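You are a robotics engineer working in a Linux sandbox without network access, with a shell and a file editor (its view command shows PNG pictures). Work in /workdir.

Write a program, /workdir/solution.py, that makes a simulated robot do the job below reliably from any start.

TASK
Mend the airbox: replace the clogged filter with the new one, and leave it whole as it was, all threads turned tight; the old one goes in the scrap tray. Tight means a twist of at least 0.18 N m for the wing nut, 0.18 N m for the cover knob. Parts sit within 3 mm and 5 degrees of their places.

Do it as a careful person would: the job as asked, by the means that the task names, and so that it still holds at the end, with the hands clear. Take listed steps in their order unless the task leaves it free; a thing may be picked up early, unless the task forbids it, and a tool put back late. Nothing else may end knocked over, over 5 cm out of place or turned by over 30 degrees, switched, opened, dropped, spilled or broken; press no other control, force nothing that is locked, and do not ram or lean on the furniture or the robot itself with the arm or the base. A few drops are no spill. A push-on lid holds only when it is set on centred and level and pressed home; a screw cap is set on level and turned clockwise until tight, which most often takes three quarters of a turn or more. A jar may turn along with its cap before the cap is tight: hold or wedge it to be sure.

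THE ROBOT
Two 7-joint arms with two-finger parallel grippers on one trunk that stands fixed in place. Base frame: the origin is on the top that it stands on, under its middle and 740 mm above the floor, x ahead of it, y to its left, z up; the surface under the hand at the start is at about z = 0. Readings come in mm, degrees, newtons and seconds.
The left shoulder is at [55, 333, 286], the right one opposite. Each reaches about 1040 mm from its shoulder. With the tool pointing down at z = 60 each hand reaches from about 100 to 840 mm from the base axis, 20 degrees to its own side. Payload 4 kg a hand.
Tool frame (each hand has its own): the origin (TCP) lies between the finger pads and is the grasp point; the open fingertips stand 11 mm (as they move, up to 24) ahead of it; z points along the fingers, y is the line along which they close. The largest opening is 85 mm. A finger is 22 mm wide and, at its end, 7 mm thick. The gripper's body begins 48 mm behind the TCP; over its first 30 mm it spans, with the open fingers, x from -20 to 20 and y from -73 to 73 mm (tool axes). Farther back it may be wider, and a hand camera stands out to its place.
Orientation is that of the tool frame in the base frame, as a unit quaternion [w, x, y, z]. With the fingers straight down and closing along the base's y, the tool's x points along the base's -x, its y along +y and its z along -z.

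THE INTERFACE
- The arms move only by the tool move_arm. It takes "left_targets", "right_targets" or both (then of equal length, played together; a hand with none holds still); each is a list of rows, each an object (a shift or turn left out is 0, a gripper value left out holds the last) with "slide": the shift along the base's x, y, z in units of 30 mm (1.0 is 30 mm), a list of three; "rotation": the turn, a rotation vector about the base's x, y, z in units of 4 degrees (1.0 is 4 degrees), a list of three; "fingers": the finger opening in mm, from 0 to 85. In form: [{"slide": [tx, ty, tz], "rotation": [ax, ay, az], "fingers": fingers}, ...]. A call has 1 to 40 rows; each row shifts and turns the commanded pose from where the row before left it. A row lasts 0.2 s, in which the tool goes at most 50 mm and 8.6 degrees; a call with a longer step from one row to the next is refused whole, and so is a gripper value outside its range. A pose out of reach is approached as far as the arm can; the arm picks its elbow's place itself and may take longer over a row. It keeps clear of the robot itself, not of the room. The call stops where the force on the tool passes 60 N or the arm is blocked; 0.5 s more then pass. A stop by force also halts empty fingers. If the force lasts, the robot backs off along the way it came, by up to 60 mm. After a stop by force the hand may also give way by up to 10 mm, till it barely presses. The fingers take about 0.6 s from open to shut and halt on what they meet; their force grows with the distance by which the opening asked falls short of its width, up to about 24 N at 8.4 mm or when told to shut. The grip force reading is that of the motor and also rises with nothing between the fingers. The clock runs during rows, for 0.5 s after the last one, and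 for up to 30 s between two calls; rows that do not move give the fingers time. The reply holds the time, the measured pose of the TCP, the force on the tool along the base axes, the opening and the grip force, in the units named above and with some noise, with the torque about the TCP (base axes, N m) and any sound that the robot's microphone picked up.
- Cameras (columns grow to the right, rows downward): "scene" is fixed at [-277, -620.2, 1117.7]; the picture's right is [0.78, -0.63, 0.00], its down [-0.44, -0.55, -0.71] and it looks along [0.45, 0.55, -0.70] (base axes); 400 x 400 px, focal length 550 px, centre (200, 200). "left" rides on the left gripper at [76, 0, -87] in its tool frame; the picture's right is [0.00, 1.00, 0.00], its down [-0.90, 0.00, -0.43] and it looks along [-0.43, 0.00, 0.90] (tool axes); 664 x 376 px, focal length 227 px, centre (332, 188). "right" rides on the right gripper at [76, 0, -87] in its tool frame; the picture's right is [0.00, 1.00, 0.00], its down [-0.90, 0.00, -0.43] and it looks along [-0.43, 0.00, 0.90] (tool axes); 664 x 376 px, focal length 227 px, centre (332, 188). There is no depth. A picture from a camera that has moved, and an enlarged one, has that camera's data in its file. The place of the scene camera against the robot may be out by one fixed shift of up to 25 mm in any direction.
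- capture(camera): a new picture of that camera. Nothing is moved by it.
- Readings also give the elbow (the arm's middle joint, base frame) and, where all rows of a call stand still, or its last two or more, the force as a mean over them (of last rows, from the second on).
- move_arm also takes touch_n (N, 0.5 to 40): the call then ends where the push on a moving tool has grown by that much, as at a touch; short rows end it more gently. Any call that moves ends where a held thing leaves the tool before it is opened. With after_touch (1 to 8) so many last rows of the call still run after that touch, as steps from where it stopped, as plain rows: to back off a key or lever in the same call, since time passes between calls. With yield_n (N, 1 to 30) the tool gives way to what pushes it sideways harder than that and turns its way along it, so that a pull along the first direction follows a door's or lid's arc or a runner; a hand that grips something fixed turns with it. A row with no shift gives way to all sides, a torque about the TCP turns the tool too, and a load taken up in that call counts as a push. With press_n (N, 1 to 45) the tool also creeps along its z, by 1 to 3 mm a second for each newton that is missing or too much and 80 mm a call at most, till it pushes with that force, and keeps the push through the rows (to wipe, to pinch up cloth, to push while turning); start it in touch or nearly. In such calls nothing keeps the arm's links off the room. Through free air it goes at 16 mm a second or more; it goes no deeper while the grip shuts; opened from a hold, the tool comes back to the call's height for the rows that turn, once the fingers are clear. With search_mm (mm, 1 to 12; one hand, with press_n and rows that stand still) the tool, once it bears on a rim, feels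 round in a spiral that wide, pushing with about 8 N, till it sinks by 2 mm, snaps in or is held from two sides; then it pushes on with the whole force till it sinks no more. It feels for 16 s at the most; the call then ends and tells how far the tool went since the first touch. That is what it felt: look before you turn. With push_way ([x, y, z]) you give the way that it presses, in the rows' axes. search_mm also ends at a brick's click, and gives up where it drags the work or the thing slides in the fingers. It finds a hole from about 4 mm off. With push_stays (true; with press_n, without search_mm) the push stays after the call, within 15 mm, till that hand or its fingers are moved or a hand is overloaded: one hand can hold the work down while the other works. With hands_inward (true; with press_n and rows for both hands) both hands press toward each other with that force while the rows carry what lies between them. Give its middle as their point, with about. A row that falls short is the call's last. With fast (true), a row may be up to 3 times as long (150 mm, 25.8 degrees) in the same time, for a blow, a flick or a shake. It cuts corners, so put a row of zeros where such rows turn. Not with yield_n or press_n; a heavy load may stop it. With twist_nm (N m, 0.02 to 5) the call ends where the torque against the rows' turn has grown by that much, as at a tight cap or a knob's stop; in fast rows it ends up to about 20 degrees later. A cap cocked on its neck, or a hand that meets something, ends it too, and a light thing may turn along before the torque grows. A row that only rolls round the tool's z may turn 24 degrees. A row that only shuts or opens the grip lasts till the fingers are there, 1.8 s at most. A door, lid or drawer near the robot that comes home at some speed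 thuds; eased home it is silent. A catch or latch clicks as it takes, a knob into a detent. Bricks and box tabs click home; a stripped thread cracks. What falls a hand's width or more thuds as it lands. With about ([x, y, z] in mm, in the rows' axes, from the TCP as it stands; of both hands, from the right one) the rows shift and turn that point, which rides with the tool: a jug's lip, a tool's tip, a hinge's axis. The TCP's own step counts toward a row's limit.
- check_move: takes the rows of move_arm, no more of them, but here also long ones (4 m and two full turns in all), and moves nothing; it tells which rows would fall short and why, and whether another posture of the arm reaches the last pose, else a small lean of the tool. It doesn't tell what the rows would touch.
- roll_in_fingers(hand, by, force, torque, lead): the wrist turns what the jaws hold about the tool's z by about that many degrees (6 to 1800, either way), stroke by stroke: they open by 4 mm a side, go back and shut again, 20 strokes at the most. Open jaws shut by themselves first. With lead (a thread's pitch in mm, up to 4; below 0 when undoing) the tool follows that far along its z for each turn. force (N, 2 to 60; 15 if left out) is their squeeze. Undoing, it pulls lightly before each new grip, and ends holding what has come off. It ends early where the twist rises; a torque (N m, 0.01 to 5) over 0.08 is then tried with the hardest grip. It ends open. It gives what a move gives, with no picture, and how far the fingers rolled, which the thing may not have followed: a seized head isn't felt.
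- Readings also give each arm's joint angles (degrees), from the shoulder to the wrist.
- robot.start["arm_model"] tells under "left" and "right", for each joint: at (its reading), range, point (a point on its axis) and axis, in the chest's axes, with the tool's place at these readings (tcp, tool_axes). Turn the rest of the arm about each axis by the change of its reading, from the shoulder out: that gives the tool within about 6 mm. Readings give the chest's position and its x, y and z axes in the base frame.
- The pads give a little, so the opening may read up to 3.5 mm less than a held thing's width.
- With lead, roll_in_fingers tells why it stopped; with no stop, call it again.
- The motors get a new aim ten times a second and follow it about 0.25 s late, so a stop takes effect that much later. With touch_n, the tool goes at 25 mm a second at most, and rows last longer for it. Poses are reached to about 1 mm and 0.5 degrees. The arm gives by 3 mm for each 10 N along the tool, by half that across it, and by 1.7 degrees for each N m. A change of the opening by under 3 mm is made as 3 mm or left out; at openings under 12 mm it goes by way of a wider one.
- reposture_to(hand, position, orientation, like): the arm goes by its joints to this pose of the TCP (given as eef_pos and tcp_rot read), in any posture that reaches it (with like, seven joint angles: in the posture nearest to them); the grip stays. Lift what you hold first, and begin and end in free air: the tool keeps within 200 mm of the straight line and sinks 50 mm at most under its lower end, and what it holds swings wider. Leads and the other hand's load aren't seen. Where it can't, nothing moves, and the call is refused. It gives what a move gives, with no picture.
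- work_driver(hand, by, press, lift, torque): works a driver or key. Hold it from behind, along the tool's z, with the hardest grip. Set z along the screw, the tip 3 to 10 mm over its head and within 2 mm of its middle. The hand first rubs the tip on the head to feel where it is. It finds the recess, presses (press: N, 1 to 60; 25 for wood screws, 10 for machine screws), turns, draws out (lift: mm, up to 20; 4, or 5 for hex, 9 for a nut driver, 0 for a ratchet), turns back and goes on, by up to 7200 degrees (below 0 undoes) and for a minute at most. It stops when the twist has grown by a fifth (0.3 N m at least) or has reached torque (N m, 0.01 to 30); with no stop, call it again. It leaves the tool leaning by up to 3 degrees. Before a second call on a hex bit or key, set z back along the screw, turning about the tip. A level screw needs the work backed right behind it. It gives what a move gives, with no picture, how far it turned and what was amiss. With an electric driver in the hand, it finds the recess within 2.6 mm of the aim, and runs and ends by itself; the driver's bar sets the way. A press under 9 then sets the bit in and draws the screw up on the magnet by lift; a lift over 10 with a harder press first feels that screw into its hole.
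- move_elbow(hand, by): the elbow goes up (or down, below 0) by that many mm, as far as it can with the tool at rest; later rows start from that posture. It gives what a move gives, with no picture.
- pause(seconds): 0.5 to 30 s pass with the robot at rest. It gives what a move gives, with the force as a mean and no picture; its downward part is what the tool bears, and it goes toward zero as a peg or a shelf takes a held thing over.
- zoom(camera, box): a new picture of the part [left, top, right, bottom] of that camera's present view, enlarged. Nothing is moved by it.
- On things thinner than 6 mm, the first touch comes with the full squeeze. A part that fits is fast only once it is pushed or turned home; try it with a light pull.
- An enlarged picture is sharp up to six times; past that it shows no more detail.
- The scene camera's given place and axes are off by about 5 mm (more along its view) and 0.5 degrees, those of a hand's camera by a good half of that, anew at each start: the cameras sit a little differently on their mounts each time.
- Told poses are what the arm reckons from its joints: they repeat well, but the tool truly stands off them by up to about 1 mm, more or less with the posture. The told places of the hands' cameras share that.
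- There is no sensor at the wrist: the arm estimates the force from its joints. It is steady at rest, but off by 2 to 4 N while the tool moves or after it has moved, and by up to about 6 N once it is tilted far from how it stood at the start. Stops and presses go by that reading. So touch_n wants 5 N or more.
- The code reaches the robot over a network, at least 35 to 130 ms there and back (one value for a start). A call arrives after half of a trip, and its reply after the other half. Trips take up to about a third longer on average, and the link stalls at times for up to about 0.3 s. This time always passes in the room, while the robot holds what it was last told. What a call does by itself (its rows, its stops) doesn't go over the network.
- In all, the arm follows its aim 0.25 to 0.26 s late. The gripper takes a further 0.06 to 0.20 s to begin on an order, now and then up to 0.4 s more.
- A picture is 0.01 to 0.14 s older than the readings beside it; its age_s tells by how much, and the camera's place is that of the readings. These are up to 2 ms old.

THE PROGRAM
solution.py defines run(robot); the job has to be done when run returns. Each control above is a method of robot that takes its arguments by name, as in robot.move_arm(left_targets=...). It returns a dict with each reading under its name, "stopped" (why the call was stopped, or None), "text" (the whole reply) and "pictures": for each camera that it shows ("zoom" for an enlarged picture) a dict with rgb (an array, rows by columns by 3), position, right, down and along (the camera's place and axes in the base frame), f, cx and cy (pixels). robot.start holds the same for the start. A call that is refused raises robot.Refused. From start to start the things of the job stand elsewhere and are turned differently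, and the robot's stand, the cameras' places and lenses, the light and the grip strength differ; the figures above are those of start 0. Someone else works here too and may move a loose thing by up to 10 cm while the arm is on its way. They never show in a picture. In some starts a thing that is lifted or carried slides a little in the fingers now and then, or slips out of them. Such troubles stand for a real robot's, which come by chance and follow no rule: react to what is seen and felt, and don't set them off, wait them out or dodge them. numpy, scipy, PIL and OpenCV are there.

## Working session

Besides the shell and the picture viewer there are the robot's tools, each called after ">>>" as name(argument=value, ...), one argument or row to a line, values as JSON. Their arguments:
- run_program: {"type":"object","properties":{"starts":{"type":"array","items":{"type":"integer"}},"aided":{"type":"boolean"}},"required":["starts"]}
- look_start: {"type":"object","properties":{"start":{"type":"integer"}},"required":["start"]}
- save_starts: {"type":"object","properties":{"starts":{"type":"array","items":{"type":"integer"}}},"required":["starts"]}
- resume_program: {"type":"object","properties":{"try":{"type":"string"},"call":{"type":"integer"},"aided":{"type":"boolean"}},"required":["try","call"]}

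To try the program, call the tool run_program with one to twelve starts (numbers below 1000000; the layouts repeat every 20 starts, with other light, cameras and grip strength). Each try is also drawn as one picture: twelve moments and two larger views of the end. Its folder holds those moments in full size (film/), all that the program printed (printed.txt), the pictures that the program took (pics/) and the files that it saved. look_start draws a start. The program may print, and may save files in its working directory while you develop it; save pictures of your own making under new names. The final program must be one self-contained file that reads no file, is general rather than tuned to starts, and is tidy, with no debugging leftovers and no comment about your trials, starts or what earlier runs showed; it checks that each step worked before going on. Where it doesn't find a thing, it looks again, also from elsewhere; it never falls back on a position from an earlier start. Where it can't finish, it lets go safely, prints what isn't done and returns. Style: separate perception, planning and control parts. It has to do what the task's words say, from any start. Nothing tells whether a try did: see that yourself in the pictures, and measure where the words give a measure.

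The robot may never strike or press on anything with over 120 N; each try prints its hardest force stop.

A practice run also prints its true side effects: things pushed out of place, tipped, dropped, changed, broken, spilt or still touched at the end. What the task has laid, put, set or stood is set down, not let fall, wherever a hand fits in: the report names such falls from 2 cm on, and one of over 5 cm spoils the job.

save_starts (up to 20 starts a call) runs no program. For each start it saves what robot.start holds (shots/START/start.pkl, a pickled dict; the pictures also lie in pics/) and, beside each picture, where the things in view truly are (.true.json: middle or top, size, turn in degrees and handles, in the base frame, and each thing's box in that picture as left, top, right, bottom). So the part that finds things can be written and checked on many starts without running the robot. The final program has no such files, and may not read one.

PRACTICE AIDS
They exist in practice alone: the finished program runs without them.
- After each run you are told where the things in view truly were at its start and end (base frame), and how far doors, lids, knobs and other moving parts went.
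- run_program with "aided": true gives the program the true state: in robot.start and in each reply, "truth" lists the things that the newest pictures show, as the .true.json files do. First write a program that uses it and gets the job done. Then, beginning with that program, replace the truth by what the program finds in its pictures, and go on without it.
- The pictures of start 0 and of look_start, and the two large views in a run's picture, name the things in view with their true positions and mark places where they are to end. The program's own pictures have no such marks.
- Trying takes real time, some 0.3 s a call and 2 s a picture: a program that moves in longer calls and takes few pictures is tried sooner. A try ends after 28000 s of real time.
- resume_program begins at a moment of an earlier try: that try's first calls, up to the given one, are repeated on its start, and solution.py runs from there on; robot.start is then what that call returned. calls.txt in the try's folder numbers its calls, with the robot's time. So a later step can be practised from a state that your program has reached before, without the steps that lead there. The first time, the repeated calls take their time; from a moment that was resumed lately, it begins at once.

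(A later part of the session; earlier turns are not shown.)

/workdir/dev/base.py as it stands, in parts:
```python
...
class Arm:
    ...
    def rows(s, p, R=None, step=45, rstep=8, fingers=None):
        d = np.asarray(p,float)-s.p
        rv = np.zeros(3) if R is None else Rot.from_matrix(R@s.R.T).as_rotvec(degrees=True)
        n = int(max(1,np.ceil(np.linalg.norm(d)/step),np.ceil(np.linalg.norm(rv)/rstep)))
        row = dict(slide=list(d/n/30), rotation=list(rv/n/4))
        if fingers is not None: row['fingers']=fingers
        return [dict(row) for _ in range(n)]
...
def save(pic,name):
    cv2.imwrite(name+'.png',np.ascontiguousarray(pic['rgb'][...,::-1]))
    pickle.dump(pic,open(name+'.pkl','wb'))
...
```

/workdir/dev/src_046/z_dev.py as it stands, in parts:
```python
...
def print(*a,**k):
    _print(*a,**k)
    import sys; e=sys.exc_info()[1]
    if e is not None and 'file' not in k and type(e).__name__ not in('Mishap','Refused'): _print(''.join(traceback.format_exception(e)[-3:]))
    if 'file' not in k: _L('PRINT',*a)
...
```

View /tmp/tray226.png

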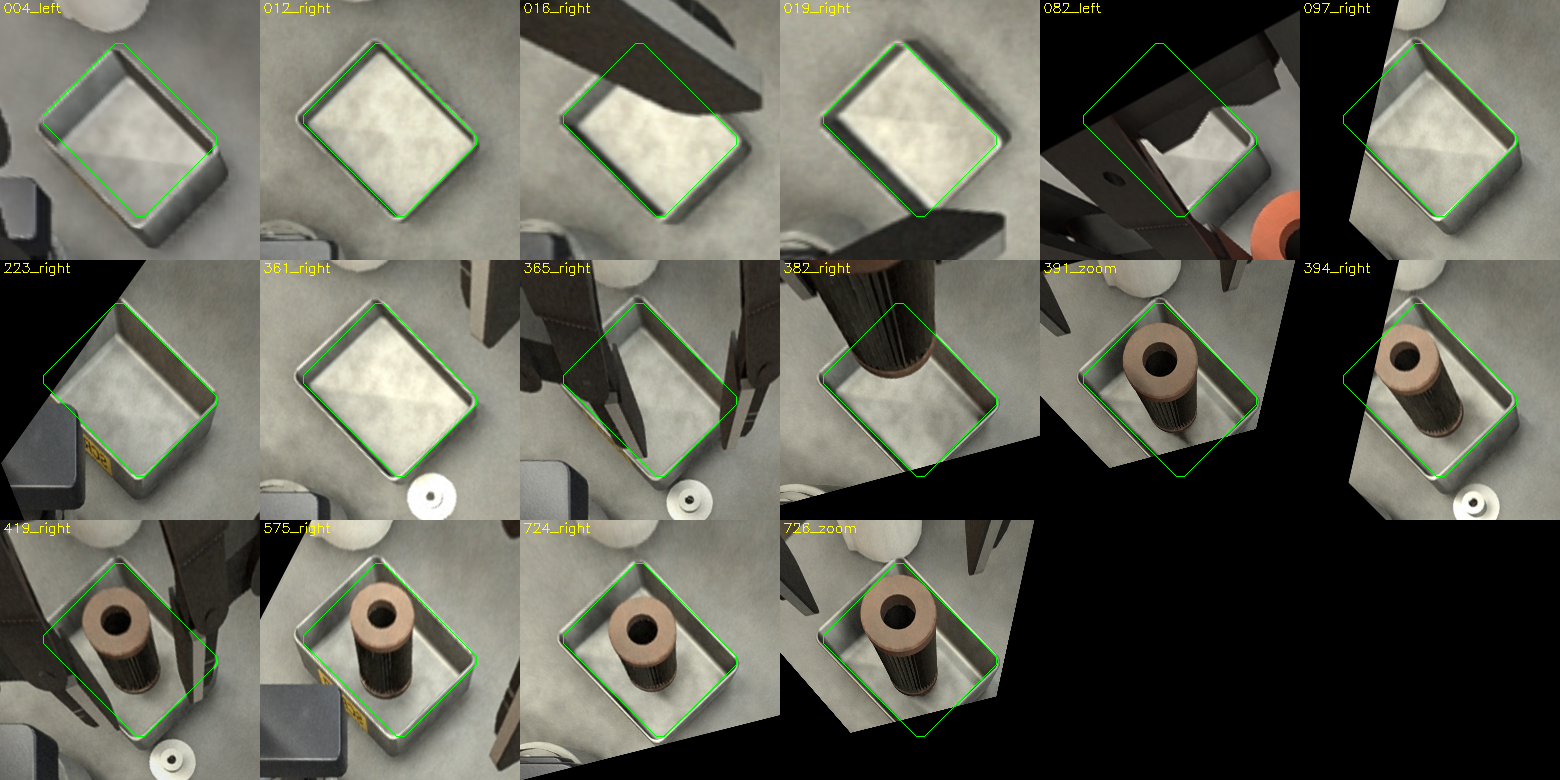

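>>> run_program(
  starts=[232,233,234,235,236,237,238,239,245,246,257,259],
  aided=false,
)

```text
start 232: the program ran to its end; ended at 1426 s after 842 calls; force stops 0; side effects: none; picture: runs/047_start232/film.png
truly, at the start (base frame, mm): new filter middle [367.0, 311.0, 25.0], turned 56.0 degrees; airbox cover middle [250.0, 150.0, 80.0], turned -90.0 degrees; cover knob middle [250.0, 150.0, 136.0], turned -90.0 degrees; scrap tray top [370.0, -230.0, 4.0], turned -90.0 degrees; ball bearing middle [290.0, -90.0, 7.0], turned -85.0 degrees; leaflet middle [602.0, 160.0, 133.0], turned -97.0 degrees; scrap tray middle [370.0, -230.0, 15.0], turned -90.0 degrees
truly, at the end (base frame, mm): new filter middle [250.0, 150.0, 61.0], turned 140.0 degrees; airbox cover middle [250.0, 150.0, 80.0], turned -90.0 degrees; cover knob middle [250.0, 150.0, 136.0], turned -94.0 degrees; clogged filter middle [369.0, -227.0, 29.0], turned -165.0 degrees; scrap tray top [370.0, -230.0, 4.0], turned -90.0 degrees; scrap tray middle [370.0, -230.0, 15.0], turned -90.0 degrees
take off the retainer: it slipped out of the fingers
put on the retainer: the right arm did not get where it was sent
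clearing the right hand: the right arm did not get where it was sent
put on the retainer: the fingers did not close on it squarely
The wing nut holds 0.63 N m.
The cover knob holds 0.73 N m.
The airbox is mended.

start 233: the program ran to its end; ended at 1326 s after 767 calls; force stops 0; side effects: none; picture: runs/047_start233/film.png
truly, at the start (base frame, mm): new filter middle [357.0, 176.0, 25.0], turned -155.0 degrees; airbox cover middle [250.0, 150.0, 80.0], turned -90.0 degrees; cover knob middle [250.0, 150.0, 136.0], turned -90.0 degrees; scrap tray top [370.0, -230.0, 4.0], turned -90.0 degrees; ball bearing middle [290.0, -90.0, 7.0], turned -85.0 degrees; scrap tray middle [370.0, -230.0, 15.0], turned -90.0 degrees; leaflet middle [586.0, 350.0, 133.0], turned -111.0 degrees
truly, at the end (base frame, mm): new filter middle [250.0, 150.0, 61.0], turned -59.0 degrees; filter retainer middle [249.0, 150.0, 92.0], turned 38.0 degrees; airbox cover middle [250.0, 149.0, 80.0], turned -90.0 degrees; cover knob middle [250.0, 150.0, 136.0], turned -120.0 degrees; clogged filter middle [370.0, -228.0, 29.0], turned -165.0 degrees; scrap tray top [370.0, -230.0, 4.0], turned -90.0 degrees; scrap tray middle [370.0, -230.0, 15.0], turned -90.0 degrees
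take off the retainer: it slipped out of the fingers
put on the new filter: it slipped out of the fingers
put on the retainer: the left arm did not get where it was sent
put on the retainer: it slipped out of the fingers
The wing nut holds 0.68 N m.
The cover knob holds 0.81 N m.
The airbox is mended.

start 234: the program ran to its end; ended at 1198 s after 708 calls; force stops 0; side effects: none; picture: runs/047_start234/film.png
truly, at the start (base frame, mm): new filter middle [348.0, 331.0, 25.0], turned -61.0 degrees; airbox cover middle [200.0, 0.0, 80.0], turned -90.0 degrees; cover knob middle [200.0, 0.0, 136.0], turned -90.0 degrees; scrap tray top [320.0, -380.0, 4.0], turned -90.0 degrees; leaflet middle [553.0, 184.0, 133.0], turned -101.0 degrees; ball bearing middle [240.0, -240.0, 7.0], turned -85.0 degrees
truly, at the end (base frame, mm): new filter middle [200.0, 0.0, 61.0], turned -54.0 degrees; airbox cover middle [200.0, 1.0, 80.0], turned -91.0 degrees; cover knob middle [200.0, 0.0, 136.0], turned -111.0 degrees; clogged filter middle [321.0, -380.0, 29.0], turned 150.0 degrees; scrap tray top [320.0, -380.0, 4.0], turned -90.0 degrees; scrap tray middle [320.0, -380.0, 15.0], turned -90.0 degrees; ball bearing middle [240.0, -240.0, 7.0], turned -85.0 degrees
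take off the retainer: it slipped out of the fingers
put on the retainer: it slipped out of the fingers
put on the wing nut: it slipped out of the fingers
The wing nut holds 0.75 N m.
The cover knob holds 0.52 N m.
The airbox is mended.

start 235: the program ran to its end; ended at 1194 s after 693 calls; force stops 0; side effects: none; picture: runs/047_start235/film.png
truly, at the start (base frame, mm): new filter middle [449.0, 490.0, 25.0], turned -116.0 degrees; airbox cover middle [200.0, 50.0, 80.0], turned -90.0 degrees; cover knob middle [200.0, 50.0, 136.0], turned -90.0 degrees; scrap tray top [320.0, -330.0, 4.0], turned -90.0 degrees; leaflet middle [555.0, 186.0, 133.0], turned -79.0 degrees
truly, at the end (base frame, mm): new filter middle [201.0, 50.0, 61.0], turned -120.0 degrees; airbox cover middle [200.0, 49.0, 80.0], turned -90.0 degrees; cover knob middle [200.0, 50.0, 136.0], turned -129.0 degrees; clogged filter middle [323.0, -331.0, 29.0], turned 75.0 degrees; scrap tray top [320.0, -330.0, 4.0], turned -90.0 degrees; scrap tray middle [320.0, -330.0, 15.0], turned -90.0 degrees; oil bottle middle [620.0, -430.0, 102.0], turned -80.0 degrees
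The wing nut holds 0.62 N m.
The cover knob holds 0.60 N m.
The airbox is mended.

start 236: the program ran to its end; ended at 1232 s after 728 calls; force stops 0; side effects: none; picture: runs/047_start236/film.png
truly, at the start (base frame, mm): new filter middle [217.0, 344.0, 25.0], turned -107.0 degrees; airbox cover middle [150.0, 0.0, 80.0], turned -90.0 degrees; cover knob middle [150.0, 0.0, 136.0], turned -90.0 degrees; scrap tray top [270.0, -380.0, 4.0], turned -90.0 degrees; leaflet middle [491.0, 55.0, 133.0], turned -73.0 degrees; ball bearing middle [190.0, -240.0, 7.0], turned -85.0 degrees; scrap tray middle [270.0, -380.0, 15.0], turned -90.0 degrees; oil bottle middle [570.0, -480.0, 102.0], turned -80.0 degrees
truly, at the end (base frame, mm): new filter middle [151.0, 0.0, 61.0], turned -26.0 degrees; airbox cover middle [150.0, 1.0, 80.0], turned -95.0 degrees; cover knob middle [150.0, 0.0, 136.0], turned -120.0 degrees; clogged filter middle [272.0, -380.0, 29.0], turned 117.0 degrees; scrap tray top [270.0, -380.0, 4.0], turned -90.0 degrees; oil bottle middle [570.0, -480.0, 102.0], turned -80.0 degrees; scrap tray middle [270.0, -380.0, 15.0], turned -90.0 degrees
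put on the new filter: it slipped out of the fingers
The wing nut holds 0.41 N m.
The cover knob holds 0.35 N m.
The airbox is mended.

start 237: the program ran to its end; ended at 1152 s after 674 calls; force stops 0; side effects: none; picture: runs/047_start237/film.png
truly, at the start (base frame, mm): new filter middle [491.0, 378.0, 25.0], turned -119.0 degrees; airbox cover middle [283.0, 212.0, 80.0], turned -135.0 degrees; cover knob middle [283.0, 212.0, 136.0], turned -135.0 degrees; scrap tray top [99.0, -141.0, 4.0], turned -135.0 degrees; leaflet middle [496.0, 39.0, 133.0], turned -151.0 degrees; ball bearing middle [141.0, 14.0, 7.0], turned -130.0 degrees; scrap tray middle [99.0, -141.0, 15.0], turned -135.0 degrees
truly, at the end (base frame, mm): new filter middle [283.0, 212.0, 61.0], turned -125.0 degrees; airbox cover middle [283.0, 213.0, 80.0], turned -135.0 degrees; cover knob middle [283.0, 212.0, 136.0], turned 93.0 degrees; clogged filter middle [99.0, -141.0, 29.0], turned -75.0 degrees; scrap tray top [99.0, -141.0, 4.0], turned -135.0 degrees; oil bottle middle [240.0, -424.0, 102.0], turned -125.0 degrees
The wing nut holds 0.55 N m.
The cover knob holds 0.56 N m.
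The airbox is mended.

start 238: the program ran to its end; ended at 1287 s after 745 calls; force stops 0; side effects: none; picture: runs/047_start238/film.png
truly, at the start (base frame, mm): new filter middle [203.0, 335.0, 25.0], turned -1.0 degrees; airbox cover middle [150.0, 50.0, 80.0], turned -90.0 degrees; cover knob middle [150.0, 50.0, 136.0], turned -90.0 degrees; scrap tray top [270.0, -330.0, 4.0], turned -90.0 degrees; leaflet middle [489.0, 15.0, 133.0], turned -82.0 degrees; ball bearing middle [190.0, -190.0, 7.0], turned -85.0 degrees
truly, at the end (base frame, mm): new filter middle [150.0, 50.0, 61.0], turned 17.0 degrees; filter retainer middle [151.0, 50.0, 92.0], turned -93.0 degrees; airbox cover middle [150.0, 51.0, 80.0], turned -90.0 degrees; wing nut middle [150.0, 50.0, 107.0], turned -29.0 degrees; cover knob middle [150.0, 50.0, 136.0], turned -79.0 degrees; clogged filter middle [273.0, -332.0, 29.0], turned 128.0 degrees; scrap tray top [270.0, -330.0, 4.0], turned -90.0 degrees; oil bottle middle [570.0, -430.0, 102.0], turned -80.0 degrees; scrap tray middle [270.0, -330.0, 15.0], turned -90.0 degrees
take off the wing nut: it slipped out of the fingers
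The wing nut holds 0.94 N m.
The cover knob holds 0.38 N m.
The airbox is mended.

start 239: the program ran to its end; ended at 1136 s after 685 calls; force stops 0; side effects: none; picture: runs/047_start239/film.png
truly, at the start (base frame, mm): new filter middle [328.0, 446.0, 25.0], turned 108.0 degrees; airbox cover middle [200.0, 100.0, 80.0], turned -90.0 degrees; cover knob middle [200.0, 100.0, 136.0], turned -90.0 degrees; scrap tray top [320.0, -280.0, 4.0], turned -90.0 degrees; leaflet middle [459.0, 162.0, 133.0], turned -74.0 degrees; ball bearing middle [240.0, -140.0, 7.0], turned -85.0 degrees; spray can middle [640.0, 600.0, 98.0], turned -100.0 degrees; scrap tray middle [320.0, -280.0, 15.0], turned -90.0 degrees
truly, at the end (base frame, mm): new filter middle [200.0, 101.0, 61.0], turned -179.0 degrees; airbox cover middle [201.0, 100.0, 80.0], turned -90.0 degrees; cover knob middle [200.0, 100.0, 136.0], turned 64.0 degrees; clogged filter middle [324.0, -281.0, 29.0], turned 75.0 degrees; scrap tray top [320.0, -280.0, 4.0], turned -90.0 degrees; scrap tray middle [320.0, -280.0, 15.0], turned -90.0 degrees
The wing nut holds 0.93 N m.
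The cover knob holds 0.68 N m.
The airbox is mended.

start 245: the program ran to its end; ended at 1120 s after 670 calls; force stops 0; side effects: none; picture: runs/047_start245/film.png
truly, at the start (base frame, mm): new filter middle [243.0, 462.0, 25.0], turned 7.0 degrees; airbox cover middle [250.0, 150.0, 80.0], turned -90.0 degrees; cover knob middle [250.0, 150.0, 136.0], turned -90.0 degrees; scrap tray top [370.0, -230.0, 4.0], turned -90.0 degrees; leaflet middle [516.0, 349.0, 133.0], turned -100.0 degrees; ball bearing middle [290.0, -90.0, 7.0], turned -85.0 degrees; scrap tray middle [370.0, -230.0, 15.0], turned -90.0 degrees; spray can middle [690.0, 650.0, 98.0], turned -100.0 degrees
truly, at the end (base frame, mm): new filter middle [251.0, 150.0, 61.0], turned 91.0 degrees; airbox cover middle [250.0, 151.0, 80.0], turned -90.0 degrees; cover knob middle [250.0, 150.0, 136.0], turned -92.0 degrees; clogged filter middle [371.0, -227.0, 29.0], turned -165.0 degrees; scrap tray top [370.0, -230.0, 4.0], turned -90.0 degrees; scrap tray middle [370.0, -230.0, 15.0], turned -90.0 degrees
The wing nut holds 0.68 N m.
The cover knob holds 0.66 N m.
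The airbox is mended.

start 246: the program ran to its end; ended at 1154 s after 693 calls; force stops 0; side effects: none; picture: runs/047_start246/film.png
truly, at the start (base frame, mm): new filter middle [362.0, 444.0, 25.0], turned 11.0 degrees; airbox cover middle [283.0, 212.0, 80.0], turned -135.0 degrees; cover knob middle [283.0, 212.0, 136.0], turned -135.0 degrees; scrap tray top [99.0, -141.0, 4.0], turned -135.0 degrees; leaflet middle [592.0, 156.0, 133.0], turned -147.0 degrees; ball bearing middle [141.0, 14.0, 7.0], turned -130.0 degrees
truly, at the end (base frame, mm): new filter middle [283.0, 212.0, 61.0], turned 20.0 degrees; airbox cover middle [283.0, 212.0, 80.0], turned -135.0 degrees; cover knob middle [283.0, 212.0, 136.0], turned -96.0 degrees; clogged filter middle [98.0, -139.0, 29.0], turned 135.0 degrees; scrap tray top [99.0, -141.0, 4.0], turned -135.0 degrees; oil bottle middle [240.0, -424.0, 102.0], turned -125.0 degrees
The wing nut holds 0.78 N m.
The cover knob holds 0.97 N m.
The airbox is mended.

start 257: the program ran to its end; ended at 1184 s after 693 calls; force stops 0; side effects: none; picture: runs/047_start257/film.png
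truly, at the start (base frame, mm): new filter middle [491.0, 378.0, 25.0], turned -119.0 degrees; airbox cover middle [283.0, 212.0, 80.0], turned -135.0 degrees; cover knob middle [283.0, 212.0, 136.0], turned -135.0 degrees; scrap tray top [99.0, -141.0, 4.0], turned -135.0 degrees; leaflet middle [496.0, 39.0, 133.0], turned -151.0 degrees; ball bearing middle [141.0, 14.0, 7.0], turned -130.0 degrees; scrap tray middle [99.0, -141.0, 15.0], turned -135.0 degrees
truly, at the end (base frame, mm): new filter middle [283.0, 212.0, 61.0], turned 9.0 degrees; airbox cover middle [283.0, 212.0, 80.0], turned -135.0 degrees; cover knob middle [283.0, 212.0, 136.0], turned 168.0 degrees; clogged filter middle [100.0, -140.0, 29.0], turned -75.0 degrees; scrap tray top [99.0, -141.0, 4.0], turned -135.0 degrees; oil bottle middle [240.0, -424.0, 102.0], turned -125.0 degrees
The wing nut holds 0.57 N m.
The cover knob holds 0.35 N m.
The airbox is mended.

start 259: the program ran to its end; ended at 1227 s after 690 calls; force stops 0; side effects: none; picture: runs/047_start259/film.png
truly, at the start (base frame, mm): new filter middle [328.0, 445.0, 25.0], turned 108.0 degrees; airbox cover middle [200.0, 100.0, 80.0], turned -90.0 degrees; cover knob middle [200.0, 100.0, 136.0], turned -90.0 degrees; scrap tray top [320.0, -280.0, 4.0], turned -90.0 degrees; leaflet middle [459.0, 162.0, 133.0], turned -74.0 degrees; ball bearing middle [240.0, -140.0, 7.0], turned -85.0 degrees; spray can middle [640.0, 600.0, 98.0], turned -100.0 degrees
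truly, at the end (base frame, mm): new filter middle [201.0, 100.0, 61.0], turned -179.0 degrees; airbox cover middle [200.0, 100.0, 80.0], turned -90.0 degrees; cover knob middle [200.0, 100.0, 136.0], turned -124.0 degrees; clogged filter middle [323.0, -281.0, 29.0], turned 75.0 degrees; scrap tray top [320.0, -280.0, 4.0], turned -90.0 degrees; scrap tray middle [320.0, -280.0, 15.0], turned -90.0 degrees
The wing nut holds 0.80 N m.
The cover knob holds 0.74 N m.
The airbox is mended.
```

View /workdir/runs/047_start232/film.png

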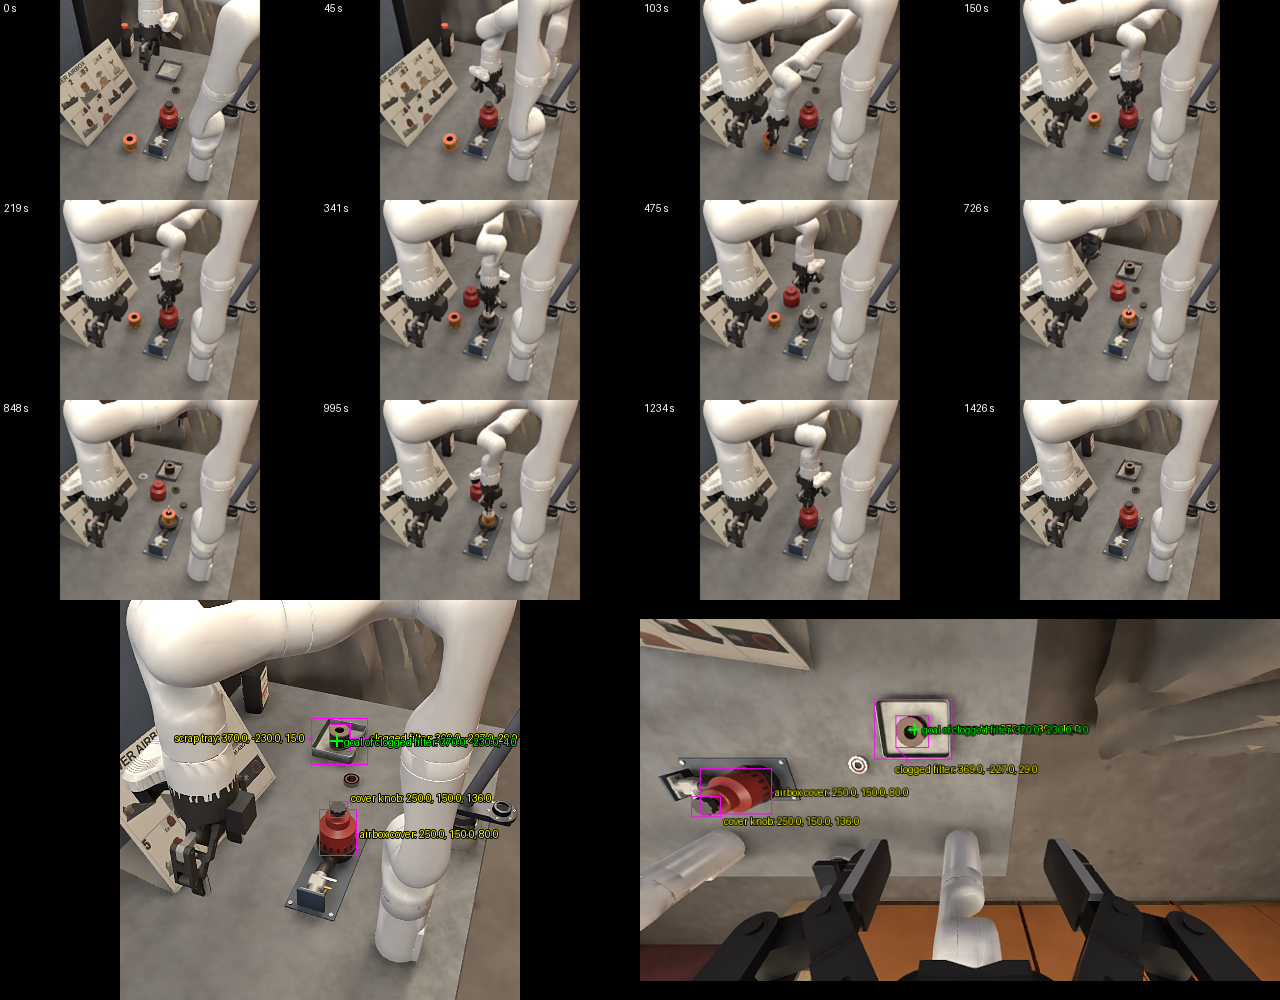

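View /workdir/runs/047_start236/film.png

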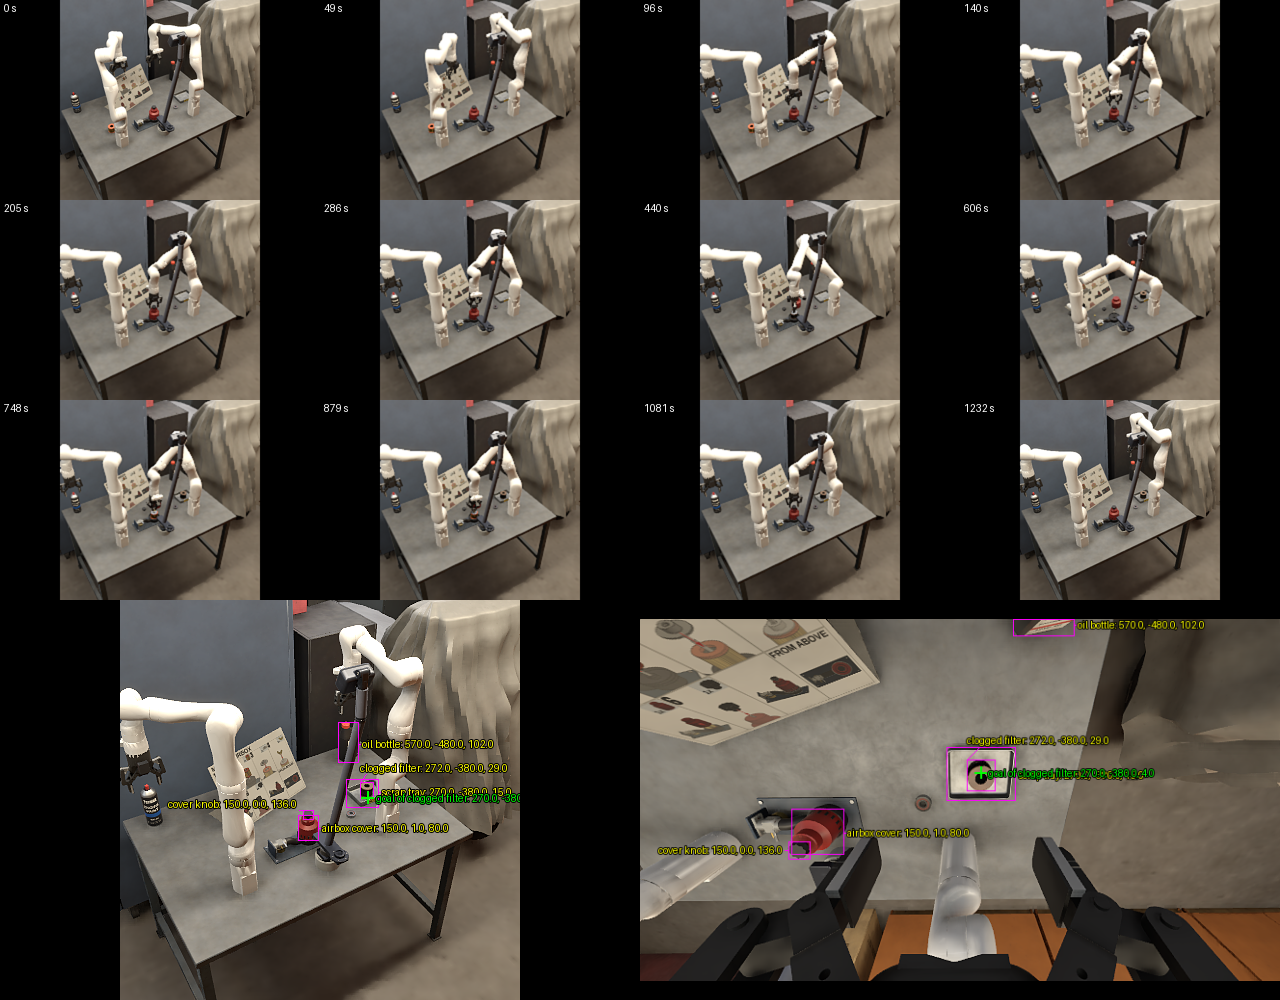

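```bash
cd /workdir; sed -n 1,177p src/f_scene.py
```

```text
class Scene:
    """What is known of the table: its map, the stud's place, and where each part was last seen."""

    def __init__(self):
        self.parts = make_parts()
        self.knob, self.cover, self.nut, self.retainer, self.old, self.new, self.tray = self.parts
        self.table, self.stud = None, None

    def known(self):
        return [part for part in self.parts if part.pose and not part.lost]

    def over_stud(self, z, spin=0.0):
        return upright(level(self.stud, z), spin)

    def on_stud(self, pose):
        return apart(pose.p, self.stud) < 10.5 and pose.p[2] > 25 and pose.tilt < 35

    def is_fitted(self, part):
        """Whether the part sits squarely on its seat, or has begun on its thread."""
        highest = part.thread - 0.8 if part.pitch else part.seat + 1.5
        return apart(part.pose.p, self.stud) < 2.5 and part.pose.tilt < 4 and 25 < part.pose.p[2] < highest

    def is_aside(self, part):
        """Whether the part rests on the table, clear of the airbox and the tray."""
        taken = [self.stud] + [other.pose.p for other in self.known() if other is self.tray]
        return part.foot <= 15 and all(apart(part.middle, place) >= 70 + part.shape.radius for place in taken)

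    def rules_out(self, part, pose):
        """Whether a part at this pose would hover beside the stack, or have the stud run through it."""
        if part.shape.lowest(pose) > 80 and apart(pose(part.shape.middle), self.stud) > FILTER_SHAPE.radius:
            return True
        outline = cv2.convexHull(pose(part.shape.points)[:, :2].astype(np.float32))
        return pose.tilt > 35 and cv2.pointPolygonTest(outline, self.stud[:2].tolist(), True) > 4

    def in_tray(self, part):
        x, y, z = self.tray.pose.inverse()(part.middle)
        return abs(x) < 50 and abs(y) < 35 and z < 40

    def screens(self, part, place):
        """The bodies that may hide some of the part if its middle is at this place."""
        return [(STUD_SHAPE, Pose(self.stud))] + [
            (other.shape, other.pose) for other in self.known()
            if other is not part and other.middle[2] > place[2] and apart(other.middle, place) < 90]

    def heights(self, *without, strays=True):
        """The table's map with the stud on it, and all known parts but these."""
        table = self.table
        heights = np.maximum(table.heights, table.stray_heights() * strays)
        heights[table.around(self.stud, 10)] = STUD_TOP
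        for part in (part for part in self.known() if part not in without):
            points = part.pose(part.shape.points)
            corners = cv2.convexHull(np.column_stack(table.cells(points)[::-1]).astype(np.int32))
            stroke = 1 if part is self.tray else cv2.FILLED
            cells = cv2.drawContours(np.zeros(table.SIZE, np.uint8), [corners], 0, 1, stroke) > 0
            heights[cells] = np.maximum(heights[cells], points[:, 2].max())
        return heights

    def chart(self, views, shoulders):
        """Make the map from wide pictures in which the cover and the new filter have been spotted."""
        table = TableMap(views)
        self.tray.pose = find_tray(views, table, self.tray)
        missing = [part.name for part in (self.cover, self.new, self.tray) if part.pose is None]
        if missing:
            raise Mishap("found no " + " and no ".join(missing))
        if self.stud is None:
            self.stud = level(self.cover.middle, STUD_TOP)
            self.knob.pose = self.over_stud(self.knob.seat)
        for part in self.known():
            if part.foot < 10:
                table.cap(table.around(part.middle, part.shape.radius + 20), TRAY_FLOOR * (part is self.tray))
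        table.outline_airbox(self.stud)
        table.fill_hollows()
        table.add_overhangs(self.stud)
        table.outline_robot(shoulders)
        self.table = table


class Sight:
    """Brings the scene up to date from pictures that a hand takes from where it is."""

    def __init__(self, scene, worker):
        self.scene, self.worker = scene, worker

    @staticmethod
    def spot(hand, view, part, z):
        """Look more closely at what might be the part, standing at height z, in a wide picture."""
        shape = part.shape
        for place in likely_places(view, part, z + shape.middle[2], view.coloured(part.colour))[:8]:
            closer = hand.look(place, 1.5 * shape.bound + 15)
            merit, pose = fit_roughly(closer, part, upright(level(place, z)), 0.5 * shape.bound + 12)
            if merit > LEAST_MERIT:
                return upright(level(pose.p, z))
        return None

    def note_strays(self, hand):
        """Note what lies below the hand that was not there before."""
        table = self.scene.table
        known = cv2.dilate(self.scene.heights(hand.load, strays=False), disc(15 / table.CELL))
        table.notice(hand.look(), table.around(hand.aim.p, 110), known, hand.pose(hand.load_points))

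    def on_stud(self, part):
        """Whether the part sits on the stud, and how."""
        scene, shape = self.scene, part.shape
        heights = np.linspace(part.seat, part.thread, 3) if part.pitch else [part.seat]
        poses = [scene.over_stud(z, spin) for z in heights for spin in spins(part, 6)]
        view = self.worker.look(level(scene.stud, part.seat + shape.height * 0.7), shape.radius + 18)
        others = scene.screens(part, poses[0](shape.middle))
        pose = recognise(view, part, poses, 4, others)
        if pose and part.pitch and scene.on_stud(pose):
            pose = on_axis(view, part, pose, scene.stud, others)
        elif pose and abs(pose.p[2] - part.seat) < 2:
            pose = on_level(view, part, pose, part.seat, others)
        elif pose and abs(pose.p[2] - part.seat) > 8:
            pose = None
        part.pose, part.lost = pose or part.pose, pose is None
        return not part.lost

    def snagged(self, part):
        """Whether the part hangs on the stud above its seat, and how."""
        scene = self.scene
        middle = level(scene.stud, part.seat + 15) + part.shape.middle
        view = self.worker.look(middle, part.shape.radius + 30)
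        merit, pose = fit_snagged(view, part, scene.stud, scene.screens(part, middle))
        if merit > FAIR_MERIT and scene.on_stud(pose) and not part.is_doubtful(pose):
            part.pose, part.lost = pose, False
        return not part.lost

    def resting(self, hand, part):
        """Whether the part rests about where it is thought to, and how."""
        place = level(part.middle, part.foot if part.foot > 25 else 1.0)
        view, others = hand.look(part.middle, part.shape.bound + 22), self.scene.screens(part, part.middle)
        merit, pose = fit_resting(view, part, place, 18, others)
        part.lost = merit < LEAST_MERIT or self.scene.rules_out(part, pose)
        if part.lost:
            return False
        foot = part.shape.lowest(pose)
        floor = min((0.0, TRAY_FLOOR), key=lambda z: abs(z - foot))
        if abs(foot - floor) < 2:
            pose = on_level(view, part, pose, pose.p[2] + floor - foot, others)
        part.pose = pose
        self.scene.table.mark_strays(part.middle, part.shape.bound + 10, False)
        return True

    def in_hand(self, hand):
        """Measure how the held part sits in the fingers; tells where that puts it."""
        part, tool = hand.load, hand.pose
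        part.pose = expected = tool @ hand.hold
        turns = np.arange(-30, 31, 6) if part.shape.period else [0]
        view = hand.look(expected(part.shape.middle * 1.4), part.shape.radius + 20)
        others, pinch = [(STUD_SHAPE, Pose(self.scene.stud))], Pose(expected(UP * part.pinch))
        for pivots in ((0,), (-8, 8, -16, 16), (-24, 24, -32, 32)):
            swung = [pinch.moved(0, tool.R[:, 1] * a) @ pinch.inverse() @ expected for a in pivots]
            poses = [pose.moved(-UP * drop, pose.axis * a) for pose in swung for drop in (0, 5, 10, 15) for a in turns]
            pose = recognise(view, part, poses, 4, others, tilt=3)
            if pose:
                break
        if pose is None:
            raise Mishap("it is not to be seen in the fingers")
        if np.linalg.norm(np.cross(pose.axis, expected.axis)) < 0.025 and abs(pose.p[2] - expected.p[2]) < 1.2:
            straight = expected.moved(pose.p - expected.p, UP * wrap(pose.spin - expected.spin))
            pose = on_level(view, part, straight, expected.p[2], others)
        part.pose, hand.hold = pose, tool.inverse() @ pose
        return pose

    def tray_shift(self, hand):
        """How far the tray, below the loaded hand, stands from where it was thought to."""
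        tray, believed = self.scene.tray, self.scene.tray.pose
        poses = [believed.moved(0, UP * spin) for spin in (-6, -3, 0, 3, 6)]
        seen = recognise(hand.look(), tray, poses, 28, [(hand.load.shape, hand.pose @ hand.hold)])
        tray.pose = seen and upright(level(seen.p, 0), seen.spin)
        if seen is None:
            self.scene.table.mark_strays(believed.p, 150, True)
            raise Mishap("the tray is not where it was")
        return tray.pose.p - believed.p
```

```bash
cd /workdir/runs/047_start236; python3 - <<'EOF'
import glob,json,numpy as np,cv2
from PIL import Image
tiles=[]
for f in sorted(glob.glob('pics/*zoom.png')):
    im=np.array(Image.open(f).convert('RGB')); a=im.astype(float)+8
    red=((np.log(a[...,0]/a[...,1])>0.35)&(abs(np.log(a[...,1]/a[...,2]))<0.18)).mean()
    if red>0.12:
        t=cv2.resize(im,(300,300),interpolation=cv2.INTER_AREA); cv2.putText(t,f[5:-4],(3,12),0,0.45,(255,255,0)); tiles.append(t)
print(len(tiles))
tiles=tiles[:2]+tiles[6:12:2]+tiles[12:]
keep=tiles if len(tiles)<=30 else tiles[:5]+tiles[15:40]
keep+=[np.zeros_like(keep[0])]*(-len(keep)%6)
Image.fromarray(np.vstack([np.hstack(keep[i:i+6]) for i in range(0,len(keep),6)])).save('/tmp/cov.png')
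EOF
```

```text
18
```

View /tmp/cov.png

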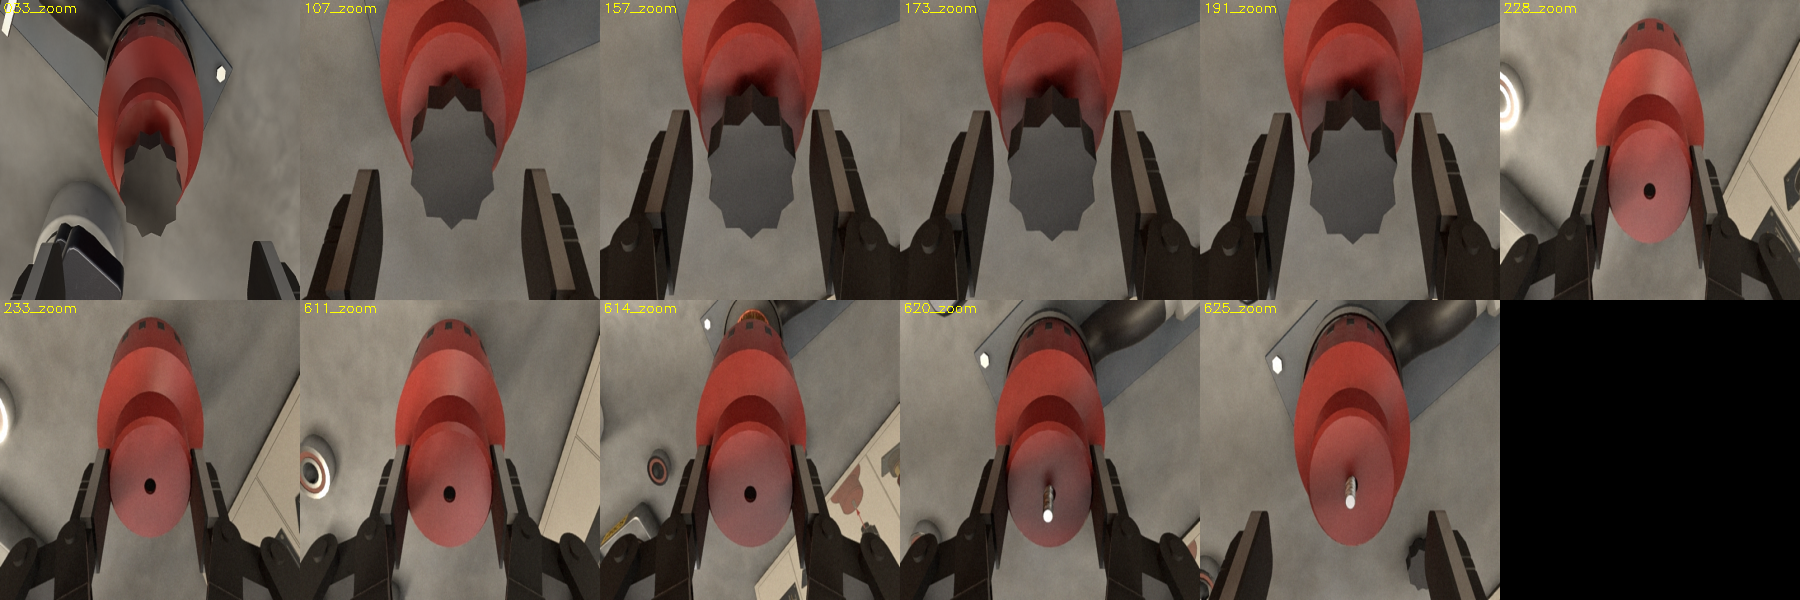

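```bash
cd /workdir; cat src/d_view.py | sed -n 1,96p; cat > dev/t38.py <<'EOF'
import glob,json,numpy as np,cv2,sys
from PIL import Image
run=sys.argv[1]; stud=np.array(eval(sys.argv[2])); rows=[]
for f in sorted(glob.glob(run+'/pics/*zoom.png')):
    im=np.array(Image.open(f).convert('RGB')); a=im.astype(float)+8
    red=((np.log(a[...,0]/a[...,1])>0.35)&(abs(np.log(a[...,1]/a[...,2]))<0.18))
    if red.mean()<0.06: continue
    j=json.load(open(f[:-4]+'.json')); p=np.array(j['position']); r,d,al=[np.array(j[k]) for k in('right','down','along')]
    x=-0.903*d-0.43*al; z=-0.43*d+0.903*al; tcp=p-76*x+87*z
    for name,foot in (('stud',np.r_[stud,36]),('hand',tcp+z*(79+12.5))):
        if name=='hand' and int(f.split('/')[-1][:3])<100: continue
        if name=='stud' and np.linalg.norm(tcp[:2]-stud)>10: continue
        A,H=np.meshgrid(np.radians(np.arange(0,360,0.25)),np.arange(40,-2,-1.0))
        P=np.stack([41*np.cos(A),41*np.sin(A),H],-1)+foot-p
        dd=P@al; u=j['cx']+j['f']*(P@r)/dd; v=j['cy']+j['f']*(P@d)/dd
        t=cv2.remap(im,u.astype('f4')-.5,v.astype('f4')-.5,cv2.INTER_LINEAR)
        face=-(P[...,0]*np.cos(A)+P[...,1]*np.sin(A))>0
        t[~face]=0; b=t[face].astype(float)+8
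        if not len(b) or (np.log(b[:,0]/b[:,1])>0.35).mean()<0.4: continue
        t=np.clip(t*1.8,0,255).astype('u1'); t[:4,::90]=255
        cv2.putText(t,f.split('/')[-1][:3]+name+' z%.0f'%foot[2],(3,22),0,0.5,(255,255,0)); rows.append(t)
Image.fromarray(np.vstack(rows)).save('/tmp/unwrap.png'); print(len(rows))
EOF
python3 dev/t38.py runs/047_start236 150,0
```

```text
# ======================================================================================
# Perception
# ======================================================================================

class View:
    """One picture of a hand camera, with the hand's state and the picture's gradients."""

    def __init__(self, picture, tool, opening, mount, grey):
        axes = np.column_stack([picture[key] for key in ("right", "down", "along")])
        self.told = Pose(picture["position"], Rotation.from_matrix(axes).as_matrix())
        self.camera = self.told @ mount
        self.tool, self.opening, self.grey = tool, opening, grey
        self.f = picture["f"]
        self.centre = np.array([picture["cx"], picture["cy"]]) - 0.5
        self.rgb = cv2.GaussianBlur(np.asarray(picture["rgb"], np.float32), (0, 0), 0.9)
        tone = 16 * np.sqrt(self.rgb + 10)
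        self.slopes = [cv2.Sobel(tone, cv2.CV_32F, *order, scale=1 / 8) for order in ((1, 0), (0, 1))]
        self.steepness = np.sqrt((self.slopes[0] ** 2 + self.slopes[1] ** 2).mean(2))
        self.grain = max(0.25, np.percentile(self.steepness, 35))

    def project(self, points, camera=None):
        local = (camera or self.camera).inverse()(points)
        return self.f * local[..., :2] / np.maximum(local[..., 2:], 1) + self.centre

    def onto(self, pixels, z):
        """Where the rays through these pixels meet the level z."""
        flat = (np.asarray(pixels, float) - self.centre) / self.f
        rays = np.concatenate([flat, np.ones_like(flat[..., :1])], -1) @ self.camera.R.T
        return self.camera.p + rays * (z - self.camera.p[2]) / np.minimum(rays[..., 2:], -1e-3)

    def scale(self, point):
        """Pixels to the millimetre at a point."""
        return self.f / max(20.0, (point - self.camera.p) @ self.camera.axis)

    def shows(self, pixels, margin=3):
        size = np.array(self.rgb.shape[1::-1])
        return ((pixels >= margin) & (pixels < size - 1 - margin)).all(-1)

    def sample(self, image, pixels):
        return cv2.remap(image, pixels.astype(np.float32), None, cv2.INTER_LINEAR,
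                         borderMode=cv2.BORDER_CONSTANT)

    def table_pixels(self):
        """Pixels spread over the table's top in front of the robot."""
        pixels = self.project(np.mgrid[120:460:10, -400:400:10, 0:1].reshape(3, -1).T)
        return np.round(pixels[self.shows(pixels)]).astype(int)

    def coloured(self, colour):
        """Mask of the pixels of this colour."""
        red, green, blue = np.moveaxis(np.log((self.rgb + 4) / (self.grey + 4)), 2, 0)
        mask = np.exp(green) > colour.light
        for value, (low, high) in ((red - green, colour.redness), (green - blue, colour.yellowness)):
            mask &= (low < value) & (value < high)
        return mask

    def behind_fingers(self, points):
        into_tool = self.tool.inverse()
        start, eye = into_tool(points), into_tool(self.camera.p)
        hidden = np.zeros(len(points), bool)
        for side in (-1, 1):
            box = np.array([[-12, side * (self.opening / 2 - 0.5), -60],
                            [12, side * (self.opening / 2 + 20), fingertip(self.opening) + 1]])
            cuts = (box[:, None] - start) / (eye - start + 1e-9)
            hidden |= np.maximum(cuts.min(0).max(1), 0) < cuts.max(0).min(1)
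        return hidden

    def contour(self, shape, pose, others=()):
        """The model's visible edge points (in its frame), their pixels and their normals."""
        rows = shape.contour(pose.inverse()(self.camera.p))
        points = pose(rows[:, :3])
        pixels = self.project(points)
        along = self.project(points + 0.1 * rows[:, 3:] @ pose.R.T) - pixels
        keep = self.shows(pixels) & ~self.behind_fingers(points)
        keep &= np.linalg.norm(along, axis=1) > 0.025 * self.scale(pose.p)
        for other, place in others:
            into = place.inverse()
            keep &= ~other.hides(into(points), into(self.camera.p))
        return rows[keep, :3], pixels[keep], unit(along[keep, ::-1] * [1, -1])

    def edges_near(self, pixels, normals, reach):
        """For each point the offset of the likeliest edge along its normal, and its merit."""
        offsets = np.arange(-np.ceil(reach) - 1, np.ceil(reach) + 2)
        spots = pixels[:, None] + offsets[:, None] * normals[:, None]
        gx, gy = (self.sample(slope, spots) for slope in self.slopes)
        nx, ny = normals[:, 0, None, None], normals[:, 1, None, None]
        across = np.sqrt(((gx * nx + gy * ny) ** 2).mean(2))
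        along = np.sqrt(((gx * ny - gy * nx) ** 2).mean(2))
        before, here, after = across[:, :-2], across[:, 1:-1], across[:, 2:]
        clear = np.maximum(here - 1.8 * along[:, 1:-1] - 1.5 * self.grain, 0)
        merit = clear / (clear + 2 * self.grain) * (here >= before) * (here > after)
        best = (merit * np.exp(-(offsets[1:-1] / reach) ** 2)).argmax(1)
        pick = np.arange(len(best)), best
        fraction = (after - before)[pick] / (2 * (2 * here - before - after)[pick].clip(1e-6))
        return offsets[1:-1][best] + fraction.clip(-0.5, 0.5), merit[pick]
24
```

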